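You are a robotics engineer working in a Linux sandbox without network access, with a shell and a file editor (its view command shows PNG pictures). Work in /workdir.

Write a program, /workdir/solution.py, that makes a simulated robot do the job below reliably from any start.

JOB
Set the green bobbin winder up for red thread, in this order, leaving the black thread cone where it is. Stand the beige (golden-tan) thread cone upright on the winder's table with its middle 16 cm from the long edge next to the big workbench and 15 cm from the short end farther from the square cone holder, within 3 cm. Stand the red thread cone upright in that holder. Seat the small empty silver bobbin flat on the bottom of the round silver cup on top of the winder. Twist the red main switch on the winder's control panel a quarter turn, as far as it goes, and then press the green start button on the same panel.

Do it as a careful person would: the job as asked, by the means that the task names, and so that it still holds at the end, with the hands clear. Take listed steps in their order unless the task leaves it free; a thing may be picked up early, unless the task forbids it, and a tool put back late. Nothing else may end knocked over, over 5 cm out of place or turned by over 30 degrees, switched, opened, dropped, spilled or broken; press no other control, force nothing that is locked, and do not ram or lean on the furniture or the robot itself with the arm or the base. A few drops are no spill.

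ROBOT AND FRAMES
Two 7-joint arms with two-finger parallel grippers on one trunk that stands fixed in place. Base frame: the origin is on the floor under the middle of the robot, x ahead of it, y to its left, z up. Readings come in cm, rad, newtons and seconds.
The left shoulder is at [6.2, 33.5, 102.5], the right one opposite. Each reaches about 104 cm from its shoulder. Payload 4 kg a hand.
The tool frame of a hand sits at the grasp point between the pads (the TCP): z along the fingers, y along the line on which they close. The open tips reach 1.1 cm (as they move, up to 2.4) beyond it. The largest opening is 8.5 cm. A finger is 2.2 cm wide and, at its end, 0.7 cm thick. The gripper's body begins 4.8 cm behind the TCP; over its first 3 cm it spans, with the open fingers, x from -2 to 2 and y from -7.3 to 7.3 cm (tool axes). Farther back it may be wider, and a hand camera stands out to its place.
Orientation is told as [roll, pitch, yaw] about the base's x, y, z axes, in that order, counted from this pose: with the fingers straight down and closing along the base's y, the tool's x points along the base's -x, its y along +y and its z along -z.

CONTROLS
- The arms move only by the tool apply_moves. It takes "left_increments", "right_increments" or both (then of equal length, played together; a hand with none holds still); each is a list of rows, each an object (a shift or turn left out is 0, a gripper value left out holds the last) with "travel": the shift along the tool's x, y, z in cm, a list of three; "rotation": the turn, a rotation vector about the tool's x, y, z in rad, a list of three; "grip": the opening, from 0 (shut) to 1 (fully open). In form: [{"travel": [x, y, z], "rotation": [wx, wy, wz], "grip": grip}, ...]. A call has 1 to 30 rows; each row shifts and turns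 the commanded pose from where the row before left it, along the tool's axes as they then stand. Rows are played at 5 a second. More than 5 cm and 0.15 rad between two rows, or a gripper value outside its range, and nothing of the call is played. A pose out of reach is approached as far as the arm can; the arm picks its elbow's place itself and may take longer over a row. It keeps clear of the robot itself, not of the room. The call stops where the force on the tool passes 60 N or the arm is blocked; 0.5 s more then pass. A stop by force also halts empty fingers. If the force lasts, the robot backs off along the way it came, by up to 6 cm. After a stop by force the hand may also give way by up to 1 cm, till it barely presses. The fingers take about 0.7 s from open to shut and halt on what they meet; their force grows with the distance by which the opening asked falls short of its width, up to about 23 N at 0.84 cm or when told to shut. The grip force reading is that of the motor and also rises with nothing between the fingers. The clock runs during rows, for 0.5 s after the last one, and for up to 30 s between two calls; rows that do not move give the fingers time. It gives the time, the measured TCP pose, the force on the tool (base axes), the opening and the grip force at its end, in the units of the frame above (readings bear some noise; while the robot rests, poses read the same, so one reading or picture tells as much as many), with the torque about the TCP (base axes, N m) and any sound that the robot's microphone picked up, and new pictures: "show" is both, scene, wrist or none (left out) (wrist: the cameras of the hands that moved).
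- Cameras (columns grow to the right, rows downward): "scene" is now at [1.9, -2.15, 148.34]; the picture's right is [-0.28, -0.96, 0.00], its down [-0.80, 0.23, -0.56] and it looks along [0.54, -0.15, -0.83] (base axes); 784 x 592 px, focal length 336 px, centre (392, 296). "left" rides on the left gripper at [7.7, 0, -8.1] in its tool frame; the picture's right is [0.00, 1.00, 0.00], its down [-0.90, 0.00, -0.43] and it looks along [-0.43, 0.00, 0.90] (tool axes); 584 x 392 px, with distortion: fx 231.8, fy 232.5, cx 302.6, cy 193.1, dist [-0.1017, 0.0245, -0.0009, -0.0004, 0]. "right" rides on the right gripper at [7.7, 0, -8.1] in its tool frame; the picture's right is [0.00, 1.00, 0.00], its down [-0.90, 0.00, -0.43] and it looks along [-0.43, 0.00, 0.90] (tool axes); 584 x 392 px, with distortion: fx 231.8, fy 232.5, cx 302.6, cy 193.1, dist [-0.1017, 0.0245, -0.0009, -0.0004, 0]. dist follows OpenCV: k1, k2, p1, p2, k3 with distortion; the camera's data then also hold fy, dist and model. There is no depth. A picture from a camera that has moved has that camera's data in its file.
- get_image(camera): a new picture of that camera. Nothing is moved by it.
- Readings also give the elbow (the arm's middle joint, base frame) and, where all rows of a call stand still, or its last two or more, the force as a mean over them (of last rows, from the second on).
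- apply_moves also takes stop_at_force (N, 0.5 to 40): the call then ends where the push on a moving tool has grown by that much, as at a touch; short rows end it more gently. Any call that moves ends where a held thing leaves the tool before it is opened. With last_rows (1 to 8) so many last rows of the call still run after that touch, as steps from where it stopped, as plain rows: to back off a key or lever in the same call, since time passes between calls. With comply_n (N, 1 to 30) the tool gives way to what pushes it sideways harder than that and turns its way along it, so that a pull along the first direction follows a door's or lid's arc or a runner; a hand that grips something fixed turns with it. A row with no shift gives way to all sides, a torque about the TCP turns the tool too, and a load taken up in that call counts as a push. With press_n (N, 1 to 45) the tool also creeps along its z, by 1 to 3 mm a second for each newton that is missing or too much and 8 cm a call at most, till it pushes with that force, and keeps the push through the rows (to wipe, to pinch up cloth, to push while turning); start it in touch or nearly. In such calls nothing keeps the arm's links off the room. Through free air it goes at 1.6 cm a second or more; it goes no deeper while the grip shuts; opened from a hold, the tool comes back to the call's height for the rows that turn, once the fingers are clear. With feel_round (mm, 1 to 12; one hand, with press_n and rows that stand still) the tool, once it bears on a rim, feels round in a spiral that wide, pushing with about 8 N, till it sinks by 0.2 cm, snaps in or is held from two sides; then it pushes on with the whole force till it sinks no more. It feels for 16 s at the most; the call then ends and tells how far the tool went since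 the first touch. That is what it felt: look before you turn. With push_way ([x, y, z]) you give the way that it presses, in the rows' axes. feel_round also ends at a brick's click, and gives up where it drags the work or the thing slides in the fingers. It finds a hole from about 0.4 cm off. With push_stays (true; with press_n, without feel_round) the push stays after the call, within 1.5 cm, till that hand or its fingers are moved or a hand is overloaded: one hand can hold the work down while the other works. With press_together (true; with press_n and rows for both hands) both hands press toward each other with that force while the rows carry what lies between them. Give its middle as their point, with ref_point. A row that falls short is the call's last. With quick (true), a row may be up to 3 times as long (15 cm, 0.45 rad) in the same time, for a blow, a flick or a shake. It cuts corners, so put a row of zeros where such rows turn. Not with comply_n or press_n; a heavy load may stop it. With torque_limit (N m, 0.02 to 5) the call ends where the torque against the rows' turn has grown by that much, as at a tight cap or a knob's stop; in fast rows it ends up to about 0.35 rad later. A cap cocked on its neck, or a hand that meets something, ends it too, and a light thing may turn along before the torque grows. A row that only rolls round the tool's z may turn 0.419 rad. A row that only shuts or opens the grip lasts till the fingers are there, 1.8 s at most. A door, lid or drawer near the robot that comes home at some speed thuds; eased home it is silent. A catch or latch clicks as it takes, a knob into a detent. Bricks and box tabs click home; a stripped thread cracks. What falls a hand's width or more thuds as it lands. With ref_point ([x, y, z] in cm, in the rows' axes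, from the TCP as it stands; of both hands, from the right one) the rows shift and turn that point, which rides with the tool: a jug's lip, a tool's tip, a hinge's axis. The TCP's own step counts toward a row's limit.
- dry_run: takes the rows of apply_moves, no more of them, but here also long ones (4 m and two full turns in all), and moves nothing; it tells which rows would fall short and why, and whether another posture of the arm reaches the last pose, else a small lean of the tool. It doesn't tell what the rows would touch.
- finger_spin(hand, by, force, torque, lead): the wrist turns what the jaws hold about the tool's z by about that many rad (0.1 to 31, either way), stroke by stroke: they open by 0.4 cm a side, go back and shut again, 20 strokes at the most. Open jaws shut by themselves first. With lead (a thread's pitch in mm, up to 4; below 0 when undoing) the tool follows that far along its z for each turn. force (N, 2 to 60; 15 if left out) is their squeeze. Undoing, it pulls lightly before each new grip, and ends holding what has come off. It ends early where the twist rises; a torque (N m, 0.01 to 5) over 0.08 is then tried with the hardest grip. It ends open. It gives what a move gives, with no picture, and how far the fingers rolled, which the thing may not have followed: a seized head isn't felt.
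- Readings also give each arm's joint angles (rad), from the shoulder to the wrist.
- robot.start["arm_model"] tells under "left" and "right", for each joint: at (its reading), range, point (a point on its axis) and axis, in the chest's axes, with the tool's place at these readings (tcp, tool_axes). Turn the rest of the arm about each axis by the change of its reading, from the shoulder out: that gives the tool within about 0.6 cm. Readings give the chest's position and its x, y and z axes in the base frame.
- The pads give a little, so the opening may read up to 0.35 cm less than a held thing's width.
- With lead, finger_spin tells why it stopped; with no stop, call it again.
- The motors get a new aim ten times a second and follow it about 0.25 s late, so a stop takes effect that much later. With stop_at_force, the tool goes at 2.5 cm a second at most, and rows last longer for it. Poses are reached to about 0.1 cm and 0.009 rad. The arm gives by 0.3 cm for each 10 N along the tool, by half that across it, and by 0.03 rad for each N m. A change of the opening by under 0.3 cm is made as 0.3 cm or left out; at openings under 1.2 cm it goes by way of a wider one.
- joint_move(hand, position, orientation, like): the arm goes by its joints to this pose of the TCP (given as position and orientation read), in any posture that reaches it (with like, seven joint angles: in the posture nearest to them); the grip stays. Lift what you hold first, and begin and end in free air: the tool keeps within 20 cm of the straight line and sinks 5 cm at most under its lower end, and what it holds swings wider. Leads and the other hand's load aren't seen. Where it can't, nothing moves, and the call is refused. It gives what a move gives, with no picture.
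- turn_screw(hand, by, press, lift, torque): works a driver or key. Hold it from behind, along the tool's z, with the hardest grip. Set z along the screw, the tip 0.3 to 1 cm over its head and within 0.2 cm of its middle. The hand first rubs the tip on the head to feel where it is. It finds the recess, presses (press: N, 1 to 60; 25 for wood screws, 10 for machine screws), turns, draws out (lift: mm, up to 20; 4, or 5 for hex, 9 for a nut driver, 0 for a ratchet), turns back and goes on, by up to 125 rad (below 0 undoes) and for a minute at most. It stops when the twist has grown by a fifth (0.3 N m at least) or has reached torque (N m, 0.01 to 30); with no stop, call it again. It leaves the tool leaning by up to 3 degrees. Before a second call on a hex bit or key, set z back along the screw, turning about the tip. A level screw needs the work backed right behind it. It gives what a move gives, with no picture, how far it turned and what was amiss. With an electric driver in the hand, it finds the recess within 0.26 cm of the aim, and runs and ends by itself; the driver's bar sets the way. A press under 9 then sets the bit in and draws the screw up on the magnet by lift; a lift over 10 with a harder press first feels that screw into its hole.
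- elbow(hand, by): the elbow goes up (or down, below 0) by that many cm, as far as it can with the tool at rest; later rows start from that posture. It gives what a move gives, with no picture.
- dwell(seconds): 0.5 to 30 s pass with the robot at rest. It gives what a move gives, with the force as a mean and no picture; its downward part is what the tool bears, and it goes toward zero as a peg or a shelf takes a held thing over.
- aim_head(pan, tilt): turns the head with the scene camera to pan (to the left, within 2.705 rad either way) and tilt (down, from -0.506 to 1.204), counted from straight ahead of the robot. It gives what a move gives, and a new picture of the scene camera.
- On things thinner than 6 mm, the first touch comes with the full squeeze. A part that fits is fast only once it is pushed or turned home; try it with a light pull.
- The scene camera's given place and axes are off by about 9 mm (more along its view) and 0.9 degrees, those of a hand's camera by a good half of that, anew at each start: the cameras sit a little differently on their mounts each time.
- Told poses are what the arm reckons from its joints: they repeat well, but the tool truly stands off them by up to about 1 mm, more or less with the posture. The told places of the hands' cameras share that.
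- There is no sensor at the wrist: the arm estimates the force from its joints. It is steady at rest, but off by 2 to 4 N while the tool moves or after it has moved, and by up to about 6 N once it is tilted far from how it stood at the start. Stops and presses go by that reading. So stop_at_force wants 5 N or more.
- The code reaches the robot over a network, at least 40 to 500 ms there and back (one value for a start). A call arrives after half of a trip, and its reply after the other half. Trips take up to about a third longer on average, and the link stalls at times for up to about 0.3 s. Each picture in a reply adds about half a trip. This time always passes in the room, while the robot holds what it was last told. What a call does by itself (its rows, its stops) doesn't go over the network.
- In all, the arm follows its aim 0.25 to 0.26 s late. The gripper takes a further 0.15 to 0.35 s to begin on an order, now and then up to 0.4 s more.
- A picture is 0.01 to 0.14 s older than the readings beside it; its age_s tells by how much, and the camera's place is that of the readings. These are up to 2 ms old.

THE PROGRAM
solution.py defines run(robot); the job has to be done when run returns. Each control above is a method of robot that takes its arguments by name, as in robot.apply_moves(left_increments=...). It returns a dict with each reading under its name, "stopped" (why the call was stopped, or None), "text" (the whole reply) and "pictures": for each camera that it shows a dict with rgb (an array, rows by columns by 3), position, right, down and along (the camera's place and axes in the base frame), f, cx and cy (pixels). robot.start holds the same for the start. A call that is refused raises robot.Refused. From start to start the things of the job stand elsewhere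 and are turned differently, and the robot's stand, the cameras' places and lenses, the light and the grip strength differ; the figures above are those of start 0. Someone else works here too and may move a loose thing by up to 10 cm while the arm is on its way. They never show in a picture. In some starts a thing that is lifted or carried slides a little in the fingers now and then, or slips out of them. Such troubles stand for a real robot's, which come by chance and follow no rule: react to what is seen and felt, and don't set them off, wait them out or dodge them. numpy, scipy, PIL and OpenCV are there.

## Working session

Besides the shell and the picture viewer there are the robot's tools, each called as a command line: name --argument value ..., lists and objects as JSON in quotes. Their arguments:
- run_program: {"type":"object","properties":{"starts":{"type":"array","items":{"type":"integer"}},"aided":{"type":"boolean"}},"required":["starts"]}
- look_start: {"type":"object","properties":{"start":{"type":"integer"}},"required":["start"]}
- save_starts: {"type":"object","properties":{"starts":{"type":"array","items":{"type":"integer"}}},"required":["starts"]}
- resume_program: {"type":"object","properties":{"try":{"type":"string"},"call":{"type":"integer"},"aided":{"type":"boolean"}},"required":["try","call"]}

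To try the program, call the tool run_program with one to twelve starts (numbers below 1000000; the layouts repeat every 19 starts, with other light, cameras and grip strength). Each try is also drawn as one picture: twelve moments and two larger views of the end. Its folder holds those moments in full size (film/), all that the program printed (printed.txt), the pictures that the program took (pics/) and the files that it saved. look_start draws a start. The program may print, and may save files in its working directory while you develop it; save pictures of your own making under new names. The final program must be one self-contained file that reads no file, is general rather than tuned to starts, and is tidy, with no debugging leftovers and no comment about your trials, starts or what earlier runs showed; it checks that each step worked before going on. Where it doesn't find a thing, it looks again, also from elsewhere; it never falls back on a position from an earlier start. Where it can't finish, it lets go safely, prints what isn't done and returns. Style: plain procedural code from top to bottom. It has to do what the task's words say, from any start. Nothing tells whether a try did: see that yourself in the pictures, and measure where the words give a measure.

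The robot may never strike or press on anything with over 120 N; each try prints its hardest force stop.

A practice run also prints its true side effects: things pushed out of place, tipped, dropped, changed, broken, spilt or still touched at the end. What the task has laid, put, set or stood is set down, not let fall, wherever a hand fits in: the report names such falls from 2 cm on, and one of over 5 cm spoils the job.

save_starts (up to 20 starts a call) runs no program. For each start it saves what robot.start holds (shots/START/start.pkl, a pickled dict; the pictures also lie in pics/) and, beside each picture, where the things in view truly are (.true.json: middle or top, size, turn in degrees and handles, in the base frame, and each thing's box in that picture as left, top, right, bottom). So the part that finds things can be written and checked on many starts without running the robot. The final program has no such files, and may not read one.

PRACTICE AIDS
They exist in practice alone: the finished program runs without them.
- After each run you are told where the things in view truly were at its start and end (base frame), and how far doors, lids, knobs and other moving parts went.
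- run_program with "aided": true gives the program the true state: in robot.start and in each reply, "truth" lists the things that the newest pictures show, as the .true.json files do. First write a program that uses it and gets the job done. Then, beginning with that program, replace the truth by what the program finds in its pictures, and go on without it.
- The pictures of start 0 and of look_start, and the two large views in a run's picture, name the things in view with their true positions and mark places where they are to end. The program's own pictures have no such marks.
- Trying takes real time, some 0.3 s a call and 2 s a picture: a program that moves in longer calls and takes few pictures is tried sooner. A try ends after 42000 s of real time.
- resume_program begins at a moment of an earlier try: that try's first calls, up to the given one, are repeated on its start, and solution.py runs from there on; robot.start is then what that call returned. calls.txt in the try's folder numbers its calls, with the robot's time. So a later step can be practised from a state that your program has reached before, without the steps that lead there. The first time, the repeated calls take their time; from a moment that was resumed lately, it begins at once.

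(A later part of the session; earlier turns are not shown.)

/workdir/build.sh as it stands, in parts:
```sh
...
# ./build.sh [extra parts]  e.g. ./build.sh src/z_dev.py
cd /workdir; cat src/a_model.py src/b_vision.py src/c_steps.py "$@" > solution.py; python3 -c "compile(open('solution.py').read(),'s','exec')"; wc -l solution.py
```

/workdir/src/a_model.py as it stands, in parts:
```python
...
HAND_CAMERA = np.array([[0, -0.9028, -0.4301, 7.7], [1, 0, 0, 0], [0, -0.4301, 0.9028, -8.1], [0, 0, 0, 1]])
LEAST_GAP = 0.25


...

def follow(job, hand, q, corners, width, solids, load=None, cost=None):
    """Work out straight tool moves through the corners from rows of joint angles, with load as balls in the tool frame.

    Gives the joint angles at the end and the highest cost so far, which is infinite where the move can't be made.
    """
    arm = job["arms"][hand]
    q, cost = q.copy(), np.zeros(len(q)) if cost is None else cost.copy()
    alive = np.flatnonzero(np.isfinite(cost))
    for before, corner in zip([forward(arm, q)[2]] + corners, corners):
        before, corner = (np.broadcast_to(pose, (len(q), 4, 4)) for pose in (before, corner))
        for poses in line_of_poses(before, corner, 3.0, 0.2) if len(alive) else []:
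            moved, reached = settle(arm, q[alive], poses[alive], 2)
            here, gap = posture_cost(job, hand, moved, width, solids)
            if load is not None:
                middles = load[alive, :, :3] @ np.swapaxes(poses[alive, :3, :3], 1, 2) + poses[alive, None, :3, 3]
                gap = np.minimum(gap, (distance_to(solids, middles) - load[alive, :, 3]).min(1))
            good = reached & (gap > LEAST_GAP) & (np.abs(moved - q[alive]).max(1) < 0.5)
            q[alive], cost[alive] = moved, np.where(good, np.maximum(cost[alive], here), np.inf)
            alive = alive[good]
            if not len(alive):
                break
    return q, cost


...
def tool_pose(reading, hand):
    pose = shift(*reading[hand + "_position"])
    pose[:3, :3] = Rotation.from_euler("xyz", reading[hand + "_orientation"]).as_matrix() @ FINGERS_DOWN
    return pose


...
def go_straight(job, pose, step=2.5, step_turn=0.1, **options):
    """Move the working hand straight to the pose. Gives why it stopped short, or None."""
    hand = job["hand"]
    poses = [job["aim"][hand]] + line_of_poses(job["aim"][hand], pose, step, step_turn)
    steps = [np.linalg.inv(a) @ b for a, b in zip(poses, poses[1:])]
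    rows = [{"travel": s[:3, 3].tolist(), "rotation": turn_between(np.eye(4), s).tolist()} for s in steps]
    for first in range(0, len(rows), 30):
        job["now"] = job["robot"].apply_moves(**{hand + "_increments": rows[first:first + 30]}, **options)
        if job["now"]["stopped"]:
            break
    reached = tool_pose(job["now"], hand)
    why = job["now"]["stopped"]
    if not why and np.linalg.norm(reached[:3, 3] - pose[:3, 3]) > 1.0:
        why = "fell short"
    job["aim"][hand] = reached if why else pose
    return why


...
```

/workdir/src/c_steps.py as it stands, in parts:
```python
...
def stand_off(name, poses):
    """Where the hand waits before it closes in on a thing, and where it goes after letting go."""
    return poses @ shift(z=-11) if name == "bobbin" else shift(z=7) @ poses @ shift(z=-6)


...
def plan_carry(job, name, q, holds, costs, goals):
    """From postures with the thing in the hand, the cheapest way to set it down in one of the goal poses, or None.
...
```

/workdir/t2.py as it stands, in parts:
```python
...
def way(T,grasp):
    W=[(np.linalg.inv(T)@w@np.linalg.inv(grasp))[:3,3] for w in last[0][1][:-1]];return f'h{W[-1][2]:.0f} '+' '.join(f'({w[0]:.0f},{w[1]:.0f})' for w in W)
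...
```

```bash
cd /workdir && cat src/c_steps.py; cat src/z_dev.py
```

```text
# ---------------------------------------------------------------- planning a pick and a carry

YAWS = np.radians(np.arange(0, 360, 15))


def grip_widths(name):
    """The opening on the way to the thing, and about the one that holds it."""
    return (4.6, 2.5) if name == "bobbin" else (FULL_OPENING, 5.8)


def grasps_on(name, pose):
    """Tool poses in the thing's own frame that keep the fingertips off what it rests on, and a cost for each."""
    grasps, costs = [], []
    if name == "bobbin":
        for tilt, yaw, short in itertools.product(np.radians([0, 10, 20, 30, 42, 52]), YAWS, (0.0, 0.4)):
            height = 0.2 + 1.1 * np.sin(tilt) + 0.8 * np.cos(tilt)
            grasps.append(turn(z=yaw) @ shift(-short, 0, height) @ pointing(0, tilt) @ shift(z=0.8 - tip_reach(2.5)))
            costs.append(4 * tilt ** 2 + 4 * short)
    elif upright(pose):
        for tilt, yaw in itertools.product(np.radians([35, 45, 55, 63, 71]), YAWS):
            grasps.append(shift(z=8.0) @ pointing(yaw, tilt))
            costs.append(4 * (tilt - 0.9) ** 2)
    else:
        for tilt, yaw, roll in itertools.product(np.radians(np.arange(50, 150, 11)), YAWS, (0, np.pi)):
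            grasp = shift(z=6.5 + 1.5 * np.cos(tilt)) @ pointing(yaw, tilt) @ turn(z=roll) @ shift(z=-0.6)
            lowest = carry_points(pose @ grasp, hand_balls(7.0)[:12, :3])[:, 2].min() - 0.55
            if (pose @ grasp)[2, 2] < -0.5 and lowest > max(TABLE_HEIGHT, pose[2, 3] - 4):
                grasps.append(grasp)
                costs.append(4 * (1 + (pose @ grasp)[2, 2]))
    return np.array(grasps), np.array(costs)


def stand_off(name, poses):
    """Where the hand waits before it closes in on a thing, and where it goes after letting go."""
    return poses @ shift(z=-11) if name == "bobbin" else shift(z=7) @ poses @ shift(z=-6)


def lifted(name, poses):
    return poses @ shift(z=-4) if name == "bobbin" else shift(z=3) @ poses


def load_balls(name, hold):
    """Balls around the held thing, with room to spare, in the tool frame."""
    if name == "bobbin":
        return np.array([[*carry_points(hold, (0, 0, 0.7)), 2.5]])
    return np.c_[carry_points(hold, [*rings((2.4, 1))[::4], (0, 0, 4), (0, 0, 9.5)]), [2.4] * 8 + [4.8, 4.3]]


def standing_at(job, places):
    """A thing's poses upright on these places of the table frame, turned in every way."""
    return np.array([job["table"] @ shift(*place) @ turn(z=yaw) for place in places for yaw in YAWS])


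def low_route(job, name, start, end):
    """The corners of a way between two poses that leads around tall things, over bare table and away from its edges."""
    table, radius, solids = job["table"], SHAPES[name][0][0], obstacles(job, job["hand"], [name])
    cells = lattice(*(np.arange(-half, half + 1) for half in TABLE_HALF), [0])
    low, high = (distance_to(solids, carry_points(table, cells + [0, 0, z])) - radius for z in (0.5, 10))
    margin = (TABLE_HALF - np.abs(cells[:, :2])).min(1) - radius
    risk = 1 + 2 * (low < 0.5) + 40 * np.exp(-np.maximum(high - 1, 0) / 0.7) + 12 * np.exp(-np.maximum(margin, 0) / 1.5)
    risk = risk.reshape(np.int32(2 * TABLE_HALF + 1)).T
    stops = np.vstack([carry_points(np.linalg.inv(table), [start[:3, 3], end[:3, 3]])[:, :2],
                       lattice(np.arange(-33, 34, 3), np.arange(-17, 18, 2))])
    legs = stops[None] - stops[:, None]
    mean_risk = np.mean([sample(risk, np.clip(stops[:, None] + part * legs + TABLE_HALF, 0, 2 * TABLE_HALF))
                         for part in np.linspace(0.01, 0.99, 40)], 0)
    nexts = dijkstra(mean_risk * np.linalg.norm(legs, axis=2) + 10, indices=1, return_predecessors=True)[1]
    route = [nexts[0]]
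    while route[-1] != 1:
        route.append(nexts[route[-1]])
    return [carry_points(table, (*stops[stop], 0))[:2] for stop in route[:-1]]


def carry_poses(name, starts, ends, holds, corners, height):
    """For rows of tool poses at both ends: the poses that take the thing past the corners at this height, turning evenly."""
    middles = spread(holds, LOOKS[name][1].mean(0, keepdims=True))[:, 0, :, None]
    first, last = ((poses[:, :2, :3] @ middles)[..., 0] + poses[:, :2, 3] for poses in (starts, ends))
    places = np.stack(np.broadcast_arrays(first, *corners, last))
    covered = np.cumsum(np.linalg.norm(np.diff(places, axis=0, prepend=places[:1]), axis=2) + 1e-6, 0) - 1e-6
    way = []
    for place, part in zip(places, covered / covered[-1]):
        poses = starts.copy()
        poses[:, :3, :3] = Rotation.from_rotvec(turn_between(starts, ends) * part[:, None]).as_matrix() @ starts[:, :3, :3]
        poses[:, :2, 3] = place - (poses[:, :2, :3] @ middles)[..., 0]
        poses[:, 2, 3] = TABLE_HEIGHT + height + np.linalg.inv(holds)[:, 2, 3]
        way.append(poses)
    return way


def plan_carry(job, name, q, holds, costs, goals):
    """From postures with the thing in the hand, the cheapest way to set it down in one of the goal poses, or None.

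    Gives the posture's index and the tool poses to pass through, of which the last sets the thing down.
    """
    hand, arm = job["hand"], job["arms"][job["hand"]]
    wide, width = grip_widths(name)
    solids = obstacles(job, hand, [name])
    placed = solids + [drum(goals[0], *part) for part in SHAPES[name]]
    source = np.repeat(np.arange(len(q)), len(goals))
    starts, ends = forward(arm, q)[2][source], (goals @ np.linalg.inv(holds)[:, None]).reshape(-1, 4, 4)
    end_q, which = postures(arm, ends, (-0.6, 0.0, 0.6))
    if not len(end_q):
        return None
    cost, gap = posture_cost(job, hand, end_q, wide, solids)
    guess = np.full(len(ends), np.inf)
    np.minimum.at(guess, which, np.where(gap > LEAST_GAP, cost, np.inf))
    effort = costs[source] + 0.6 * np.linalg.norm(turn_between(starts, ends), axis=1)
    order = np.argsort(guess + effort)[:np.isfinite(guess).sum()]
    route = low_route(job, name, starts[0] @ holds[0], goals[0])
    lowest = 5.5 if name == "bobbin" else 7.0
    for rank in range(0, min(len(order), 400), 80):
        chosen, best, plan = order[rank:rank + 80], np.inf, None
        end, held = ends[chosen], holds[source[chosen]]
        load = np.array([load_balls(name, hold) for hold in held])
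        for corners, height in ((route, lowest), (route, 10.0), (route, 15.0), ([], 20.0)):
            if best < (guess + effort)[chosen[0]] + 0.6 * height:
                break
            way = carry_poses(name, starts[chosen], end, held, corners, height)
            at, total = follow(job, hand, q[source[chosen]], way[:1], width, solids)
            at, total = follow(job, hand, at, way[1:], width, solids, load, total)
            at, total = follow(job, hand, at, [end], width, solids, None, total)
            total = follow(job, hand, at, [stand_off(name, end)], wide, placed, None, total)[1]
            total += effort[chosen] + 0.6 * height
            k = total.argmin()
            if total[k] < best:
                best, plan = total[k], (source[chosen[k]], [poses[k] for poses in way + [end]])
        if plan:
            return plan
    return None


def plan_pick(job, name, goals):
    """A posture at the stand-off and a grasp, in the thing's frame, by which it can be taken to a goal, or None."""
    hand, arm = job["hand"], job["arms"][job["hand"]]
    wide, width = grip_widths(name)
    grasps, liking = grasps_on(name, job["things"][name])
    poses = job["things"][name] @ grasps
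    q, which = postures(arm, stand_off(name, poses))
    if not len(q):
        return None
    at, cost = follow(job, hand, q, [poses[which]], wide, obstacles(job, hand))
    at, cost = follow(job, hand, at, [lifted(name, poses[which])], width, obstacles(job, hand, [name]), None, cost)
    cost += liking[which] + 0.5 * np.abs(q - joints(job, hand)).max(1)
    order = np.argsort(cost)[:np.isfinite(cost).sum()]
    kept = np.concatenate([order[which[order] == k][:2] for k in range(len(grasps))])
    for _ in range(3):
        plan = len(kept) and plan_carry(job, name, at[kept], np.linalg.inv(grasps[which[kept]]), cost[kept], goals)
        if not plan:
            break
        best = kept[plan[0]]
        if joint_route(job, hand, q[best]) is not None:
            return q[best], grasps[which[best]]
        kept = kept[np.abs(q[kept] - q[best]).max(1) > 0.6]
    return None


def free_places(job, name):
    """Up to three places on the bare table with room around them, well away from the beige cone's place."""
    places = lattice(np.arange(-31, 32, 2), np.arange(-13, 14, 2), [0])
    room = distance_to(obstacles(job, job["hand"], [name]), carry_points(job["table"], places + [0, 0, 1.5]))
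    room = np.minimum(room, np.linalg.norm(places - BEIGE_PLACE, axis=1) - 9)
    chosen = []
    while len(chosen) < 3 and room.max() > 5.5:
        chosen.append(places[room.argmax()])
        room[np.linalg.norm(places - chosen[-1], axis=1) < 14] = 0
    return chosen


# ---------------------------------------------------------------- moving the loose things

def back_off(job, pose):
    """Draw the hand back to the pose, going on once more if a touch stops it."""
    return not go_straight(job, pose, 2.0) or not go_straight(job, pose, 1.0)


def rise(job):
    """Take the empty hand up to above the cones' tops, by the way with most room."""
    hand = job["hand"]
    pose = job["aim"][hand]
    lack = TABLE_HEIGHT + 20 - pose[2, 3]
    if lack > 0.5:
        ups = np.array([pose @ shift(z=-back * lack) for back in (0.3, 0.0, 0.7, 1.2)])
        ups[:, 2, 3] = pose[2, 3] + lack
        solids = winder_solids(job["table"]) + room_solids(job["table"]) + thing_solids(job)
        back_off(job, ups[follow(job, hand, np.tile(joints(job, hand), (4, 1)), [ups], opening(job), solids)[1].argmin()])


def holding(job, name):
    return 0.85 < opening(job) / grip_widths(name)[1] < 1.2 and job["now"][job["hand"] + "_finger_force"] > 6


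def pick_up(job, name, q, grasp):
    """Close in on the thing, looking twice on the way, and lift it. If that fails, the hand ends empty and clear."""
    wide = grip_widths(name)[0]
    if abs(opening(job) - wide) > 0.4:
        set_opening(job, wide)
    planned = job["things"][name]
    if not go_to_best(job, job["hand"], q[None], np.zeros(1)) or others_moved(job, name):
        return False
    if not confirm(job, name) or flat_gap(job["things"][name], planned) > 1.2:
        return False
    planned = job["things"][name]
    away = stand_off(name, planned @ grasp)
    near = line_of_poses(away, planned @ grasp, 0.5, 1)[-7 if name == "bobbin" else -13]
    arrived = not go_straight(job, away) and not go_straight(job, near)
    if arrived and confirm(job, name) and flat_gap(job["things"][name], planned) < 0.8:
        pose = job["things"][name] @ grasp
        if not go_straight(job, pose, 0.4, stop_at_force=9):
            set_opening(job, 0)
            if holding(job, name):
                go_straight(job, lifted(name, pose), 1.0)
                return True
            set_opening(job, wide)
    back_off(job, away)
    return False


def carry(job, name, hold, choices):
    """Take the held thing to above the first choice of goals that can be reached. Gives the tool pose that sets it down."""
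    hand = job["hand"]
    for _ in range(4):
        plans = (plan_carry(job, name, joints(job, hand)[None], hold[None], np.zeros(1), goals) for goals in choices)
        plan = holding(job, name) and next(filter(None, plans), None)
        if not plan:
            break
        *way, end = plan[1]
        for pose in way:
            stopped = go_straight(job, pose, 2.0)
            job["things"][name] = job["aim"][hand] @ hold
            if stopped or not holding(job, name) or others_moved(job, name):
                break
        else:
            return end
    return None


def straight_below(job, pose):
    """Where a thing at this pose comes to rest if it goes straight down."""
    place = np.linalg.inv(job["table"]) @ pose
    return shift(z=ground(place[:3, 3]) - place[2, 3] + (0 if upright(pose) else CONE_ON_SIDE[2, 3])) @ pose


def move_thing(job, name, goals):
    """Pick the thing up and set it down in one of the goal poses. Tells whether it rests there; None if there is no way."""
    hand, origin = job["hand"], job["things"][name]
    plan = plan_pick(job, name, goals)
    if plan is None:
        return None
    if not pick_up(job, name, *plan):
        return False
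    hold = np.linalg.inv(plan[1])
    elsewhere = [origin[None]] + [standing_at(job, [place]) for place in free_places(job, name)]
    end = carry(job, name, hold, [goals] + elsewhere)
    if end is None:
        end = straight_below(job, job["aim"][hand] @ hold) @ plan[1]
    if holding(job, name):
        go_straight(job, shift(z=-1.2) @ end, 0.25, stop_at_force=6)
    gently = holding(job, name) and job["aim"][hand][2, 3] - end[2, 3] < (0.5 if name == "bobbin" else 1.8)
    set_opening(job, grip_widths(name)[0])
    job["things"][name] = end @ hold
    back_off(job, stand_off(name, end if gently else job["aim"][hand]))
    if not confirm(job, name) or not gently:
        return False
    return bool(flat_gap(job["things"][name], goals[0]) < 1.3 and job["things"][name][:3, 2] @ goals[0][:3, 2] > 0.99)


def make_way(job, name, place):
    """Stand or turn a fallen cone on a free place, or put aside what crowds the place. Tells whether there was a way."""
    pose, goal = job["things"][name], job["table"] @ shift(*place)
    if not upright(pose):
        choices = [(name, standing_at(job, [free])) for free in free_places(job, name)]
        for free in free_places(job, name):
            x, y, _ = carry_points(np.linalg.inv(job["table"]), job["arms"][job["hand"]]["shoulder"]) - free
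            choices += [(name, (job["table"] @ shift(*free) @ turn(z=np.arctan2(y, x) + skew) @ CONE_ON_SIDE)[None])
                        for skew in (0, -1.2, 1.2, np.pi)]
    else:
        crowd = [other for other in ("red", "bobbin") if other != name and other in job["things"] and other not in job["done"]
                 and min(flat_gap(job["things"][other], near) for near in (pose, goal)) < SHAPES[other][0][0] * 2.5 + 4]
        choices = [(other, standing_at(job, [free])) for other in crowd for free in free_places(job, other)]
    return any(move_thing(job, *choice) is not None for choice in choices)


def change_hands(job):
    rise(job)
    park(job, job["hand"])
    job["hand"] = "left" if job["hand"] == "right" else "right"
    if all(sighting[0] != job["hand"] for sighting in job["sightings"]):
        survey(job)


def bring(job, name, place, leeway=0.0):
    """Stand the thing on its place, or up to leeway off it to keep away from a neighbour. Starts over after a mishap."""
    hands_tried = set()
    for _ in range(12):
        if len(job["things"]) < len(SHAPES):
            rise(job)
            survey(job)
        if name not in job["things"]:
            return False
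        gaps = [place - (np.linalg.inv(job["table"]) @ pose)[:3, 3] for other, pose in job["things"].items() if other != name]
        away = min(gaps, key=np.linalg.norm, default=place) * [1, 1, 0]
        spot = place + unit(away) * np.clip(13 - np.linalg.norm(away), 0, leeway)
        placed = move_thing(job, name, standing_at(job, [spot]))
        if placed:
            return True
        if placed is None:
            hands_tried.add(job["hand"])
            stuck = len(hands_tried) == 2 or not upright(job["things"][name])
            if not (stuck and make_way(job, name, place)):
                change_hands(job)
    return False


# ---------------------------------------------------------------- the control panel

def facing_panel(job, x, y, depth, roll):
    """The tool square on to the panel, its shut fingertips depth above the point (x, y) of it."""
    return job["table"] @ PANEL @ shift(x, y, depth + tip_reach(0.6)) @ turn(z=roll + np.pi / 2) @ turn(x=np.pi)


def go_to_panel(job, corners, width):
    """Take a hand to the first of these poses, in a posture from which it can go on through the others."""
    for _ in job["arms"]:
        hand = job["hand"]
        q = postures(job["arms"][hand], corners[0][None], np.linspace(-1.2, 1.2, 13))[0]
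        set_opening(job, width)
        if len(q) and go_to_best(job, hand, q, follow(job, hand, q, corners[1:], width, surroundings(job, hand))[1]):
            return True
        change_hands(job)
    return False


def switch_is_on(job):
    """Whether the hand's camera shows the ends of the switch's bar where they are when it is on."""
    view = look(job, job["hand"])
    ends = lattice((-0.3, 0.3), (-1.85, 1.85), (3.3,))
    on, off = (sample(view["red"], project(job, view, carry_points(job["table"] @ PANEL @ turn(z=angle), ends))).mean()
               for angle in (SWITCH_ON, SWITCH_OFF))
    return on > off + 0.2


def twist_switch(job):
    """Turn the switch's bar till it stops. It lags behind the hand by as much as it pries the fingers apart."""
    path = [(10, SWITCH_OFF), (1.7, SWITCH_OFF), (1.7, SWITCH_ON - 0.5), (10, SWITCH_ON)]
    if not go_to_panel(job, [facing_panel(job, 0, 0, *corner) for corner in path], 3.6):
        return False
    lags, reached = np.radians(np.arange(46)), 0.0
    for _ in range(3):
        for depth in (10, 4.5):
            go_straight(job, facing_panel(job, 0, 0, depth, SWITCH_OFF - reached))
            look(job, job["hand"])
        turned = [reached]
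        blocked = go_straight(job, facing_panel(job, 0, 0, 1.7, SWITCH_OFF - reached), 0.4, stop_at_force=9)
        if not blocked and 0.7 < set_opening(job, 0) < 2.6:
            for angle in np.radians([40, 75, *range(87, 130, 6)]):
                if angle > reached:
                    go_straight(job, facing_panel(job, 0, 0, 1.7, SWITCH_OFF - angle), step_turn=0.08)
                    turned.append(angle - np.interp(opening(job), 1.2 / np.cos(lags) + 2.2 * np.tan(lags), lags))
                if len(turned) > 3 and turned[-1] - turned[-3] < 0.07:
                    break
        set_opening(job, 3.6)
        back_off(job, job["aim"][job["hand"]] @ shift(z=-3))
        back_off(job, facing_panel(job, 0, 0, 10, SWITCH_ON))
        if switch_is_on(job) and max(turned) > 1.4:
            return True
        reached = max(turned) if max(turned) < 1.4 else 0.0
    return False


def press_button(job):
    """Push the button in by small steps, till just after it clicks."""
    def above(height):
        return facing_panel(job, *BUTTON[:2], BUTTON[2] + height, 0)

    if not go_to_panel(job, [above(8), above(-0.5)], 0.0):
        return False
    hand, clicked = job["hand"], False
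    for _ in range(2):
        look(job, hand)
        go_straight(job, above(1.0))
        rest = np.array(job["now"][hand + "_wrist_force"])
        for height in np.arange(0.4, -2.2, -0.15):
            stopped = go_straight(job, above(height))
            enough = clicked or stopped or np.linalg.norm(job["now"][hand + "_wrist_force"] - rest) > 45
            clicked |= "click" in job["now"].get("heard", "")
            if enough:
                break
        back_off(job, above(8))
        if clicked:
            break
    return clicked


# ---------------------------------------------------------------- the job

def run(robot):
    hands = ("left", "right")
    job = {"robot": robot, "now": robot.start, "hand": "right", "arms": {hand: read_arm(robot.start, hand) for hand in hands},
           "aim": {hand: tool_pose(robot.start, hand) for hand in hands}, "whites": {}, "sightings": [],
           "mounts": {camera: np.eye(4) for camera in ("scene", *hands)}, "things": {}, "done": [],
           "missed": {name: [] for name in SHAPES}}
    if find_table(job):
        park(job, "left")
        for step in STEPS:
            if step in PLACES:
                worked = bring(job, step, *PLACES[step])
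            else:
                worked = twist_switch(job) if step == "switch" else press_button(job)
            if not worked:
                break
            job["done"].append(step)
        rise(job)
    left_over = [words for step, words in STEPS.items() if step not in job["done"]]
    print("Not done: " + "; ".join(left_over) if left_over else "All done")

import pickle as _pickle, time as _time
_run=run
class _Spy:
    def __init__(s,r): s.r=r; s.start=r.start; s.Refused=r.Refused; s.log=[('start',{},r.start)]; s.f=open('spy.txt','w'); s.truth=[]
    def __getattr__(s,n):
        def call(**k):
            try: o=getattr(s.r,n)(**k)
            except s.r.Refused as e:
                print(len(s.log),n,'REFUSED',str(e)[:150]); print(len(s.log),n,'REFUSED',e,file=s.f); raise
            c=dict(o); c['pictures']={a:{**p,'rgb':cv2.imencode('.png',p['rgb'])[1].tobytes()} for a,p in (o.get('pictures') or {}).items()}
            s.log.append((n,k,c))
            h='left' if 'left_increments' in k or k.get('hand')=='left' or k.get('camera')=='left' else 'right'
            ex={a:b for a,b in o.items() if not a.startswith(('left','right','chest','head','text','pictures','truth','time_s','stop'))}
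            rows=k.get(h+'_increments')
            if n=='get_image': s.truth=o.get('truth',[]); print('#%d image'%(len(s.log)-1),k['camera'],file=s.f)
            else:
                print(f"#{len(s.log)-1} {n[:5]} {h[0]}{len(rows) if rows else ''} t{o.get('time_s')} {o.get(h+'_position')} F{o.get(h+'_wrist_force')} w{o.get(h+'_width')} g{o.get(h+'_finger_force')}",(o.get('stopped') or '')[:90],ex or '',file=s.f,flush=True)
                if (o.get('stopped') and k.get('stop_at_force')!=6) or 'thud' in str(o.get('heard')): print('#%d'%(len(s.log)-1),(o.get('stopped') or '')[:70],o.get('heard',''))
            return o
        return call
def _trace(n):
    f=globals()[n]
    def w(job,*a,**k):
        o=f(job,*a,**k); s=job['robot']
        if n=='match': s.m=o; return o
        name=next((x for x in a if isinstance(x,str)),''); t=f"   {n} {name} -> {o if o is None or isinstance(o,(bool,np.bool_)) else '..'}"
        if n=='confirm': t+=f' fit {s.m[0]:.2f} seen {s.m[2]:.1f}'
        if n in('confirm','locate') and name in job['things']:
            P=job['things'][name]; c=carry_points(P,(0,0,.7 if name=='bobbin' else 6.4)); t+=f" at {carry_points(np.linalg.inv(job['table']),c).round(1)} up{P[2,2]:.0f}"
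            d=[np.linalg.norm(c-x['centre']) for x in s.truth if x['name']==('bobbin' if name=='bobbin' else 'thread cone')]
            if d: t+=f' err {min(d):.2f}'
        if n!='others_moved' or o: print(t,file=s.f,flush=True)
        if ((n=='others_moved')==bool(np.any(o)) and not(n=='locate' and name in job['things'])) or n=='make_way': print('#%d'%(len(s.log)-1),t.strip())
        return o
    globals()[n]=w
for _n in('match','confirm','locate','others_moved','move_thing','make_way','change_hands','switch_is_on','view_from','carry'): _trace(_n)
def run(robot):
    spy=_Spy(robot); t=_time.process_time()
    try: _run(spy)
    finally:
        _pickle.dump(spy.log,open('log.pkl','wb')); print('cpu',round(_time.process_time()-t))
```

View /workdir/start0/pics/000_scene.png

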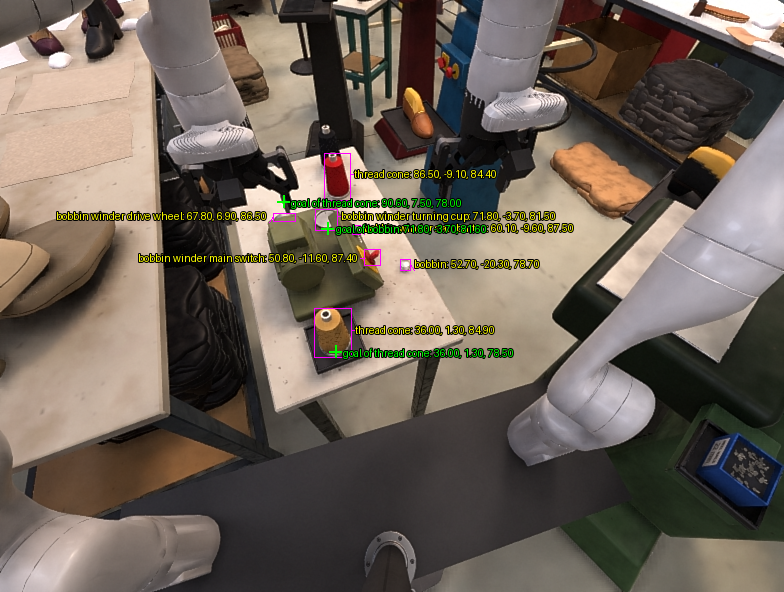

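```bash
cd /workdir && cat t2.py dev.py data.py sp.sh tr.py show.py; ls runs; ls runs/008*
```

```text
from dev import *
g=load();globals().update(g)
def fake_go(job,hand,route):
    job['now'][hand+'_joint angles']=route[-1].tolist(); return True
g['go_by_joints']=fake_go
pc=g['plan_carry'];last=[None]
def pc2(*a):
    last[0]=pc(*a);return last[0]
g['plan_carry']=pc2
def desc(P,T):
    z=T[:3,:3].T@P[:3,2];return f"yaw{np.degrees(np.arctan2(z[1],z[0])):.0f}/t{np.degrees(np.arccos(-z[2])):.0f}"
def way(T,grasp):
    W=[(np.linalg.inv(T)@w@np.linalg.inv(grasp))[:3,3] for w in last[0][1][:-1]];return f'h{W[-1][2]:.0f} '+' '.join(f'({w[0]:.0f},{w[1]:.0f})' for w in W)
if __name__=='__main__':
  for i in map(int,sys.argv[1:]):
    job=true_job(g,i);T=job['table'];park(job,'left');o=f"{i}"
    for name,(place,lee) in PLACES.items():
        t=time.time()
        away=min([place-(np.linalg.inv(T)@P)[:3,3] for n,P in job['things'].items() if n!=name],key=np.linalg.norm)*[1,1,0];spot=place+unit(away)*np.clip(13-np.linalg.norm(away),0,lee)
        for k in range(2):
            p=plan_pick(job,name,standing_at(job,[spot]))
            if p: break
            o+=' SWAP';park(job,job['hand']);job['hand']='left' if job['hand']=='right' else 'right'
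        if p is None: o+=f' | {name} NONE'
        else:
            fake_go(job,job['hand'],[p[0]])
            o+=f" | {name} {desc(job['things'][name]@p[1],T)} {way(T,p[1])} {time.time()-t:.0f}s"
        job['things'][name]=T@shift(*spot)
    print(o,flush=True)
import pickle,numpy as np,tf,sys,time
def load(parts=('a_model','b_vision','c_steps')):
    g={}
    for p in parts: exec(compile(open(f'src/{p}.py').read(),f'src/{p}.py','exec'),g)
    return g
def true_job(g,i):
    s=pickle.load(open(f'shots/{i}/start.pkl','rb'));c,yaw,R=tf.frame(i%19)
    T=g['shift'](*c,78)@g['turn'](z=yaw)
    job=dict(now=dict(s),arms={h:g['read_arm'](s,h) for h in('left','right')},table=T,things={},hand='right',aim={h:g['tool_pose'](s,h) for h in('left','right')})
    job['things']['black']=T@g['shift'](33,-11.9)
    for (n,p),t in tf.things(i%19).items():
        if n=='bobbin': job['things']['bobbin']=g['shift'](p[0],p[1],78)
        if n=='thread cone':
            if p[2]>84.6: job['things']['beige']=g['shift'](p[0],p[1],78.5)
            elif np.linalg.norm(job['things']['black'][:2,3]-p[:2])>2: job['things']['red']=g['shift'](p[0],p[1],78)
    return job
from dev import *
import cv2,glob,re
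def true_table(g,i):
    c,yaw,R=tf.frame(i%19); return g['shift'](*c,78)@g['turn'](z=yaw)
def runs(pat='runs/00[56]_start*'):
    for r in sorted(glob.glob(pat)):
        try: log=pickle.load(open(r+'/log.pkl','rb'))
        except FileNotFoundError: continue
        for n,k,o in log:
            for p in o.get('pictures',{}).values():
                if isinstance(p['rgb'],bytes): p['rgb']=cv2.imdecode(np.frombuffer(p['rgb'],np.uint8),1)
        yield r[5:],int(r.split('start')[1]),log
def mosaic(ims,cols,path):
    ims=list(ims); ims+=[np.zeros_like(ims[0])]*(-len(ims)%cols)
    cv2.imwrite(path,np.vstack([np.hstack(ims[i:i+cols]) for i in range(0,len(ims),cols)]))
class Fake:
    def get_image(s,camera): return s.reply
def new_job(g,start):
    return dict(robot=Fake(),now=start,things={},hand='right',arms={h:g['read_arm'](start,h) for h in('left','right')},whites={},sightings=[],mounts={c:np.eye(4) for c in('scene','left','right')})
def views_of(g,job,log):
    for i,(n,k,o) in enumerate(log):
        if n=='get_image':
            job['robot'].reply=o; yield i,g['take_view'](job,k['camera']),o.get('truth',[])
        else: job['now']=o
def err(T,U):
    D=np.linalg.inv(T)@U; return np.round([D[0,3],D[1,3],np.degrees(np.arctan2(D[1,0],D[0,0]))],2)
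def bgr(view): return np.ascontiguousarray(np.uint8(np.clip(view['rgb'][...,::-1]*210,0,255)))
def paint(v):
    C=dict(red=(0,0,255),beige=(0,128,255),yellow=(0,255,255),green=(0,255,0),olive=(0,110,70),black=(255,0,0),pale=(255,255,255))
    m=sum(v[c][...,None]*np.array(k) for c,k in C.items())
    return np.uint8(np.clip(m*(0.35+0.65*v['free'][...,None]),0,255))
def draw(g,job,v,im,name,pose,col=(255,0,255),z=1):
    p,n=g['outline'](job,v,name,pose)
    for x,y in g['project'](job,v,g['carry_points'](pose,p)): cv2.circle(im,(int(round((x+.5)*z-.5)),int(round((y+.5)*z-.5))),1,col,-1)
#!/bin/bash
awk -v a="#$2" -v b="#$3" '$1==a{p=1} $1==b{p=0} p' /workdir/runs/$1/spy.txt | grep -v "image\|locate black -> False\|view_from" | cut -c1-140
from data import *
g=load(['a_model']);globals().update(g)
for r,i,log in runs('runs/'+sys.argv[1]):
    Ti=np.linalg.inv(true_table(g,i));a,b=map(int,sys.argv[2:4]);last=None
    for k,(n,kw,o) in enumerate(log):
        if n!='get_image': now=o;continue
        if a<=k<=b and kw['camera']!='scene':
            P=tool_pose(now,kw['camera']);c=[t for t in o['truth'] if t['name']==(sys.argv[4] if len(sys.argv)>4 else 'thread cone')]
            if c:
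                t=min(c,key=lambda t:np.linalg.norm(t['centre']-P[:3,3]));print(k,'tcp',carry_points(Ti,P[:3,3]).round(1),'thing',carry_points(Ti,t['centre']).round(1),'tilt',t['tilt'],'in tool',carry_points(np.linalg.inv(P),t['centre']).round(1))
from data import *
g=load(['a_model','b_vision']);globals().update(g)
want=list(map(int,sys.argv[2].split(',')));both=len(sys.argv)>3;ims=[]
for r,i,log in runs('runs/'+sys.argv[1]):
    job=new_job(g,log[0][2]);job['table']=true_table(g,i)
    for k,(n,kw,o) in enumerate(log):
        if n!='get_image': job['now']=o;continue
        if k in want or kw['camera'] not in job['whites']:
            job['robot'].reply=o;v=take_view(job,kw['camera'])
        if k in want:
            for m in [bgr(v)]+[paint(v)]*both:
                if kw['camera']=='scene':
                    x,y=project(job,v,job['table'][:3,3]).astype(int);m=cv2.resize(m[y-130:y+140,x-202:x+203],(648,432))
                ims.append(cv2.putText(m,str(k),(5,25),0,.8,(255,0,255),2))
mosaic(ims,2 if both or len(ims)<5 else 3,'v/a.png')
002_start0
003_start10
003_start14
003_start7
004_start0
005_start0
006_start1
006_start12
006_start17
006_start18
006_start3
006_start6
006_start7
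006_start9
007_start0
007_start18
007_start7
007_start9
008_start0
008_start18
008_start9
runs/008_start0:
calls.txt
film
film.png
log.pkl
pics
printed.txt
solution.py
spy.txt

runs/008_start18:
calls.txt
film
film.png
log.pkl
pics
printed.txt
solution.py
spy.txt

runs/008_start9:
calls.txt
film
film.png
log.pkl
pics
printed.txt
solution.py
spy.txt
```

```bash
cd /workdir && cat runs/008_start9/printed.txt | head -60; grep -v "image\|view_from" runs/008_start9/spy.txt | grep "^   " | head -70
```

```text
#32 stopped in row 9 (right hand): the held thing left the tool; the comma 
#32 carry beige -> None
#36 confirm beige -> False fit 0.10 seen 1.0
#36 move_thing beige -> False
#68 move_thing beige -> False
#88 move_thing beige -> False
#108 move_thing beige -> False
#128 move_thing beige -> False
#148 move_thing beige -> False
#168 move_thing beige -> False
All done
cpu 193
   locate beige -> True at [-30.1   5.9   6.9] up1 err 0.27
   locate red -> True at [22.4 -3.8  6.4] up1 err 0.39
   locate black -> True at [ 33.3 -11.5   6.4] up1 err 13.30
   locate bobbin -> True at [  9.3 -14.7   0.7] up1 err 0.42
   locate black -> False at [ 33.3 -11.5   6.4] up1 err 13.30
   confirm beige -> True fit 0.94 seen 1.0 at [-30.    6.    6.9] up1 err 0.03
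   confirm beige -> True fit 0.95 seen 1.0 at [-30.1   6.1   6.9] up1 err 0.14
   carry beige -> None
   confirm beige -> False fit 0.10 seen 1.0
   move_thing beige -> False
   locate beige -> True at [-29.9  -7.6   6.4] up1 err 0.19
   locate black -> False at [ 33.3 -11.5   6.4] up1 err 13.30
   confirm beige -> True fit 0.97 seen 1.0 at [-29.9  -7.4   6.4] up1 err 0.09
   confirm beige -> True fit 0.98 seen 1.0 at [-29.9  -7.5   6.4] up1 err 0.11
   locate black -> False at [ 33.3 -11.5   6.4] up1 err 13.30
   locate black -> False at [ 33.3 -11.5   6.4] up1 err 13.30
   carry beige -> ..
   confirm beige -> True fit 0.95 seen 1.0 at [-29.9  -7.5   6.4] up1 err 0.14
   move_thing beige -> False
   locate black -> False at [ 33.3 -11.4   6.4] up1 err 13.30
   confirm beige -> True fit 0.95 seen 1.0 at [-29.9  -7.5   6.4] up1 err 0.14
   confirm beige -> True fit 0.98 seen 1.0 at [-29.9  -7.6   6.4] up1 err 0.12
   locate black -> False at [ 33.3 -11.5   6.4] up1 err 13.30
   locate black -> False at [ 33.3 -11.5   6.4] up1 err 13.30
   carry beige -> ..
   confirm beige -> True fit 0.96 seen 1.0 at [-29.8  -7.3   6.4] up1 err 0.15
   move_thing beige -> False
   locate black -> False at [ 33.3 -11.5   6.4] up1 err 13.30
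   confirm beige -> True fit 0.96 seen 1.0 at [-29.8  -7.2   6.4] up1 err 0.17
   confirm beige -> True fit 0.98 seen 1.0 at [-29.8  -7.3   6.4] up1 err 0.09
   locate black -> False at [ 33.3 -11.5   6.4] up1 err 13.30
   locate black -> False at [ 33.3 -11.5   6.4] up1 err 13.30
   carry beige -> ..
   confirm beige -> True fit 0.95 seen 1.0 at [-29.7  -7.2   6.4] up1 err 0.09
   move_thing beige -> False
   locate black -> False at [ 33.3 -11.5   6.4] up1 err 13.30
   confirm beige -> True fit 0.96 seen 1.0 at [-29.7  -7.2   6.4] up1 err 0.12
   confirm beige -> True fit 0.97 seen 1.0 at [-29.7  -7.3   6.4] up1 err 0.06
   locate black -> False at [ 33.3 -11.5   6.4] up1 err 13.30
   locate black -> False at [ 33.3 -11.5   6.4] up1 err 13.30
   carry beige -> ..
   confirm beige -> True fit 0.95 seen 1.0 at [-29.7  -7.1   6.4] up1 err 0.11
   move_thing beige -> False
   locate black -> False at [ 33.3 -11.5   6.4] up1 err 13.30
   confirm beige -> True fit 0.96 seen 1.0 at [-29.7  -7.1   6.4] up1 err 0.08
   confirm beige -> True fit 0.97 seen 1.0 at [-29.7  -7.2   6.4] up1 err 0.02
   locate black -> False at [ 33.3 -11.5   6.4] up1 err 13.30
   locate black -> False at [ 33.3 -11.5   6.4] up1 err 13.30
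   carry beige -> ..
   confirm beige -> True fit 0.96 seen 1.0 at [-29.6  -7.    6.4] up1 err 0.10
   move_thing beige -> False
   locate black -> False at [ 33.3 -11.5   6.4] up1 err 13.30
   confirm beige -> True fit 0.96 seen 1.0 at [-29.6  -7.    6.4] up1 err 0.10
   confirm beige -> True fit 0.98 seen 1.0 at [-29.6  -7.1   6.4] up1 err 0.04
   locate black -> False at [ 33.3 -11.5   6.4] up1 err 13.30
   locate black -> False at [ 33.3 -11.5   6.4] up1 err 13.30
   carry beige -> ..
   confirm beige -> True fit 0.97 seen 1.0 at [-29.6  -6.8   6.4] up1 err 0.13
   move_thing beige -> False
   locate black -> False at [ 33.3 -11.5   6.4] up1 err 13.30
   confirm beige -> True fit 0.96 seen 1.0 at [-29.6  -6.9   6.4] up1 err 0.10
   confirm beige -> True fit 0.98 seen 1.0 at [-29.6  -7.    6.4] up1 err 0.04
   locate black -> False at [ 33.3 -11.5   6.4] up1 err 13.30
   locate black -> False at [ 33.3 -11.5   6.4] up1 err 13.30
   locate black -> False at [ 33.3 -11.5   6.4] up1 err 13.30
   carry beige -> ..
   confirm beige -> True fit 0.97 seen 1.0 at [25.1  7.4  6.4] up1 err 0.03
   move_thing beige -> True
   confirm red -> True fit 0.96 seen 1.0 at [22.2 -4.   6.4] up1 err 0.09
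   confirm red -> True fit 0.96 seen 1.0 at [22.1 -4.   6.4] up1 err 0.11
```

```bash
cd /workdir && export OMP_NUM_THREADS=1; (python3 t2.py 0 1 2 3 4 5 6 7 8 > o1 & python3 t2.py 9 10 11 12 13 14 15 16 17 18 > o2; wait; cat o1 o2)
```

```text
0 | beige yaw99/t55 h7 (-30,6) (-30,-11) (-21,-17) (-12,-17) (6,-13) (12,-1) (25,6) 1s | red yaw-21/t45 h7 (19,-10) (-12,-17) (-21,-17) (-30,-11) (-30,6) 1s | bobbin yaw39/t10 h5 (-16,-18) (3,-11) (5,-3) 2s
1 | beige yaw-121/t55 h7 (-30,6) (-30,-11) (-21,-17) (-12,-17) (6,-13) (12,-1) (26,6) 1s | red yaw-61/t55 h7 (20,-8) (-12,-17) (-21,-17) (-30,-11) (-30,6) 1s | bobbin yaw-31/t10 h5 (15,8) (5,-3) 1s
2 | beige yaw-44/t45 h7 (-30,6) (-30,-11) (-21,-17) (-12,-17) (6,-13) (25,6) 1s | red yaw-59/t55 h7 (17,-19) (12,-13) (-15,-17) (-21,-17) (-30,-11) (-30,6) 1s | bobbin yaw-59/t10 h5 (12,-9) (5,-3) 1s
3 | beige yaw106/t55 h7 (-30,6) (-30,-11) (-21,-17) (-15,-17) (12,-13) (25,6) 1s | red yaw1/t55 h7 (24,-14) (15,-11) (-12,-17) (-21,-17) (-30,-11) (-30,6) 1s | bobbin yaw91/t30 h5 (-5,-15) (3,-13) (5,-3) 1s
4 | beige yaw100/t55 h7 (-30,6) (-30,-11) (-21,-17) (-12,-17) (15,-11) (25,6) 1s | red yaw-20/t45 h7 (21,-18) (18,-11) (-12,-17) (-21,-17) (-30,-11) (-30,6) 1s | bobbin yaw100/t30 h5 (-9,-17) (3,-13) (5,-3) 2s
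5 | beige yaw102/t55 h7 (-30,6) (-30,-11) (-21,-17) (-9,-17) (21,-3) (25,6) 1s | red yaw-18/t55 h7 (9,-19) (6,-13) (-12,-17) (-21,-17) (-30,-11) (-30,6) 1s | bobbin yaw102/t30 h5 (-13,-20) (3,-11) (5,-3) 2s
6 | beige yaw-63/t55 h7 (-30,6) (-30,-11) (-21,-17) (-15,-17) (-0,-15) (25,6) 1s | red yaw-33/t55 h7 (23,-8) (15,-13) (-15,-17) (-21,-17) (-30,-11) (-30,6) 1s | bobbin yaw87/t20 h5 (10,-10) (5,-3) 1s
7 | beige yaw86/t63 h7 (-30,6) (-30,-11) (-21,-17) (-12,-17) (6,-13) (26,7) 1s | red yaw26/t63 h7 (23,-10) (-15,-17) (-21,-17) (-30,-11) (-30,6) 1s | bobbin yaw86/t20 h6 (18,1) (5,-3) 1s
8 | beige yaw-64/t55 h7 (-30,6) (-30,-11) (-21,-17) (-12,-17) (3,-13) (9,-3) (25,6) 1s | red yaw-49/t45 h7 (15,-12) (-15,-17) (-21,-17) (-30,-11) (-30,6) 1s | bobbin yaw-79/t10 h6 (-10,-13) (3,-13) (5,-3) 1s
9 | beige yaw-45/t55 h7 (-30,6) (-30,-11) (-21,-17) (-12,-17) (3,-13) (18,7) (25,7) 1s | red yaw-15/t45 h7 (22,-4) (15,-11) (-12,-17) (-21,-17) (-30,-11) (-30,6) 1s | bobbin yaw-30/t10 h6 (9,-15) (5,-3) 1s
10 | beige yaw101/t55 h7 (-30,6) (-30,-11) (-21,-17) (-12,-17) (3,-13) (25,6) 1s | red yaw-4/t45 h7 (16,-16) (15,-13) (-15,-17) (-21,-17) (-30,-11) (-30,6) 1s | bobbin yaw86/t30 h5 (8,-10) (5,-3) 0s
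11 | beige yaw-62/t55 h7 (-30,6) (-30,-11) (-21,-17) (-12,-17) (6,-13) (12,-1) (25,6) 1s | red yaw-47/t55 h7 (19,-9) (-12,-17) (-21,-17) (-30,-11) (-30,6) 1s | bobbin yaw88/t30 h5 (-6,-14) (3,-13) (5,-3) 1s
12 | beige yaw85/t55 h7 (-30,6) (-30,-11) (-21,-17) (-15,-17) (6,-13) (12,1) (25,6) 1s | red yaw10/t55 h7 (19,-7) (15,-11) (-15,-17) (-21,-17) (-30,-11) (-30,6) 1s | bobbin yaw-20/t10 h6 (-8,-19) (3,-11) (5,-3) 1s
13 | beige yaw-88/t55 h7 (-30,6) (-30,-11) (-21,-17) (-12,-17) (6,-13) (25,6) 1s | red yaw-73/t55 h7 (17,-16) (9,-13) (-15,-17) (-21,-17) (-30,-11) (-30,6) 1s | bobbin yaw-103/t10 h5 (7,-10) (5,-3) 1s
14 | beige yaw-125/t63 h7 (-30,6) (-30,-11) (-21,-17) (-12,-17) (9,-11) (26,6) 1s | red yaw-65/t55 h7 (17,-18) (15,-11) (-12,-17) (-21,-17) (-30,-11) (-30,6) 1s | bobbin yaw-5/t10 h5 (13,5) (5,-3) 1s
15 | beige yaw89/t55 h7 (-30,6) (-30,-11) (-21,-17) (-15,-17) (-3,-15) (25,6) 1s | red yaw-16/t55 h7 (10,-17) (6,-13) (-12,-17) (-21,-17) (-30,-11) (-30,6) 1s | bobbin yaw44/t10 h6 (-3,-15) (3,-11) (5,-3) 2s
16 | beige yaw108/t45 h7 (-30,6) (-30,-11) (-21,-17) (-15,-17) (6,-13) (25,6) 1s | red yaw-27/t45 h7 (22,-11) (-15,-17) (-21,-17) (-30,-11) (-30,6) 1s | bobbin yaw-117/t0 h5 (-5,-19) (3,-11) (5,-3) 2s
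17 | beige yaw-82/t55 h7 (-30,6) (-30,-11) (-21,-17) (-12,-17) (6,-13) (18,7) (25,7) 1s | red yaw38/t63 h7 (23,-4) (15,-11) (-12,-17) (-21,-17) (-30,-11) (-30,6) 1s | bobbin yaw53/t10 h6 (-6,-14) (3,-13) (5,-3) 1s
18 | beige yaw118/t45 h7 (-30,6) (-30,-11) (-21,-17) (-12,-17) (6,-13) (18,5) (25,6) 1s | red yaw-17/t45 h7 (22,-7) (15,-11) (-12,-17) (-21,-17) (-30,-11) (-30,6) 1s | bobbin yaw103/t42 h5 (-14,-15) (-15,-15) (3,-13) (5,-3) 1s
```

```bash
cd /workdir && python3 - <<'EOF'
import re
a=open('src/a_model.py').read()
a=a.replace('''LEAST_GAP = 0.25
''','''# The least room on a way: as it is first planned, and as it is planned anew with the thing already in the hand.
PLANNED_GAP, LEAST_GAP = 0.55, 0.2
''')
a=a.replace('def follow(job, hand, q, corners, width, solids, load=None, cost=None):','def follow(job, hand, q, corners, width, solids, load=None, cost=None, least=LEAST_GAP):')
a=a.replace('''            good = reached & (gap > LEAST_GAP) & (np.abs(moved - q[alive]).max(1) < 0.5)
''','''            bent = np.abs(moved[:, 3]) > 0.12 + 0.5 * least
            good = reached & bent & (gap > least) & (np.abs(moved - q[alive]).max(1) < 0.5)
''')
a=a.replace('''        job["now"] = job["robot"].apply_moves(**{hand + "_increments": rows[first:first + 30]}, **options)
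        if job["now"]["stopped"]:
            break
    reached = tool_pose(job["now"], hand)
    why = job["now"]["stopped"]
''','''        try:
            job["now"] = job["robot"].apply_moves(**{hand + "_increments": rows[first:first + 30]}, **options)
            why = job["now"]["stopped"]
        except job["robot"].Refused:
            why = "refused"
        if why:
            break
    reached = tool_pose(job["now"], hand)
''')
open('src/a_model.py','w').write(a)
c=open('src/c_steps.py').read()
c=c.replace('def plan_carry(job, name, q, holds, costs, goals):','def plan_carry(job, name, q, holds, costs, goals, least):')
c=c.replace('np.where(gap > LEAST_GAP, cost, np.inf))\n    effort','np.where(gap > least, cost, np.inf))\n    effort')
c=c.replace('''            at, total = follow(job, hand, at, way[1:], width, solids, load, total)
            at, total = follow(job, hand, at, [end], width, solids, None, total)
            total = follow(job, hand, at, [stand_off(name, end)], wide, placed, None, total)[1]
''','''            at, total = follow(job, hand, at, way[1:], width, solids, load, total, least)
            at, total = follow(job, hand, at, [end], width, solids, None, total, least)
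            total = follow(job, hand, at, [stand_off(name, end)], wide, placed, None, total, least)[1]
''')
c=c.replace('''        plan = len(kept) and plan_carry(job, name, at[kept], np.linalg.inv(grasps[which[kept]]), cost[kept], goals)
''','''        holds = np.linalg.inv(grasps[which[kept]])
        plan = len(kept) and plan_carry(job, name, at[kept], holds, cost[kept], goals, PLANNED_GAP)
''')
open('src/c_steps.py','w').write(c)
EOF
export OMP_NUM_THREADS=1; (python3 t2.py 0 1 2 3 4 5 6 7 8 > o1 & python3 t2.py 9 10 11 12 13 14 15 16 17 18 > o2; wait; cat o1 o2 | sed 's/ ([^)]*)//g')
```

```text
0 | beige yaw99/t55 h7 1s | red yaw-21/t45 h7 1s | bobbin yaw-66/t10 h5 1s
1 | beige yaw-121/t63 h7 1s | red yaw-61/t55 h7 1s | bobbin yaw-31/t10 h5 1s
2 | beige yaw-44/t45 h7 1s | red yaw-59/t55 h7 1s | bobbin yaw-59/t10 h5 1s
3 | beige yaw106/t55 h7 1s | red yaw1/t55 h7 1s | bobbin yaw76/t42 h5 1s
4 | beige yaw100/t55 h7 1s | red yaw-20/t45 h7 1s | bobbin yaw100/t20 h5 2s
5 | beige yaw102/t55 h7 1s | red yaw-18/t55 h7 1s | bobbin yaw102/t30 h5 2s
6 | beige yaw-63/t55 h7 1s | red yaw-33/t55 h7 1s | bobbin yaw87/t30 h5 1s
7 | beige yaw86/t55 h7 1s | red yaw41/t63 h7 1s | bobbin yaw71/t20 h6 2s
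8 | beige yaw-79/t55 h7 1s | red yaw-49/t45 h7 1s | bobbin yaw-79/t10 h6 1s
9 | beige yaw-45/t55 h7 1s | red yaw-15/t45 h7 1s | bobbin yaw-30/t10 h6 1s
10 | beige yaw116/t55 h7 1s | red yaw-4/t45 h7 1s | bobbin yaw86/t30 h5 0s
11 | beige yaw-62/t55 h7 1s | red yaw-47/t55 h7 1s | bobbin yaw88/t42 h5 1s
12 | beige yaw100/t63 h7 1s | red yaw10/t55 h7 1s | bobbin yaw25/t10 h6 1s
13 | beige yaw-88/t55 h7 1s | red yaw-73/t55 h7 1s | bobbin yaw-103/t10 h5 2s
14 | beige yaw-125/t63 h7 1s | red yaw-65/t55 h7 1s | bobbin yaw-5/t10 h5 1s
15 | beige yaw89/t55 h7 1s | red yaw-16/t55 h7 1s | bobbin yaw-61/t10 h6 1s
16 | beige yaw108/t45 h7 1s | red yaw-27/t45 h7 1s | bobbin yaw-117/t0 h5 3s
17 | beige yaw-82/t55 h7 1s | red yaw38/t63 h7 1s | bobbin yaw68/t20 h10 1s
18 | beige yaw118/t45 h7 1s | red yaw-17/t45 h7 1s | bobbin yaw103/t42 h5 1s
```

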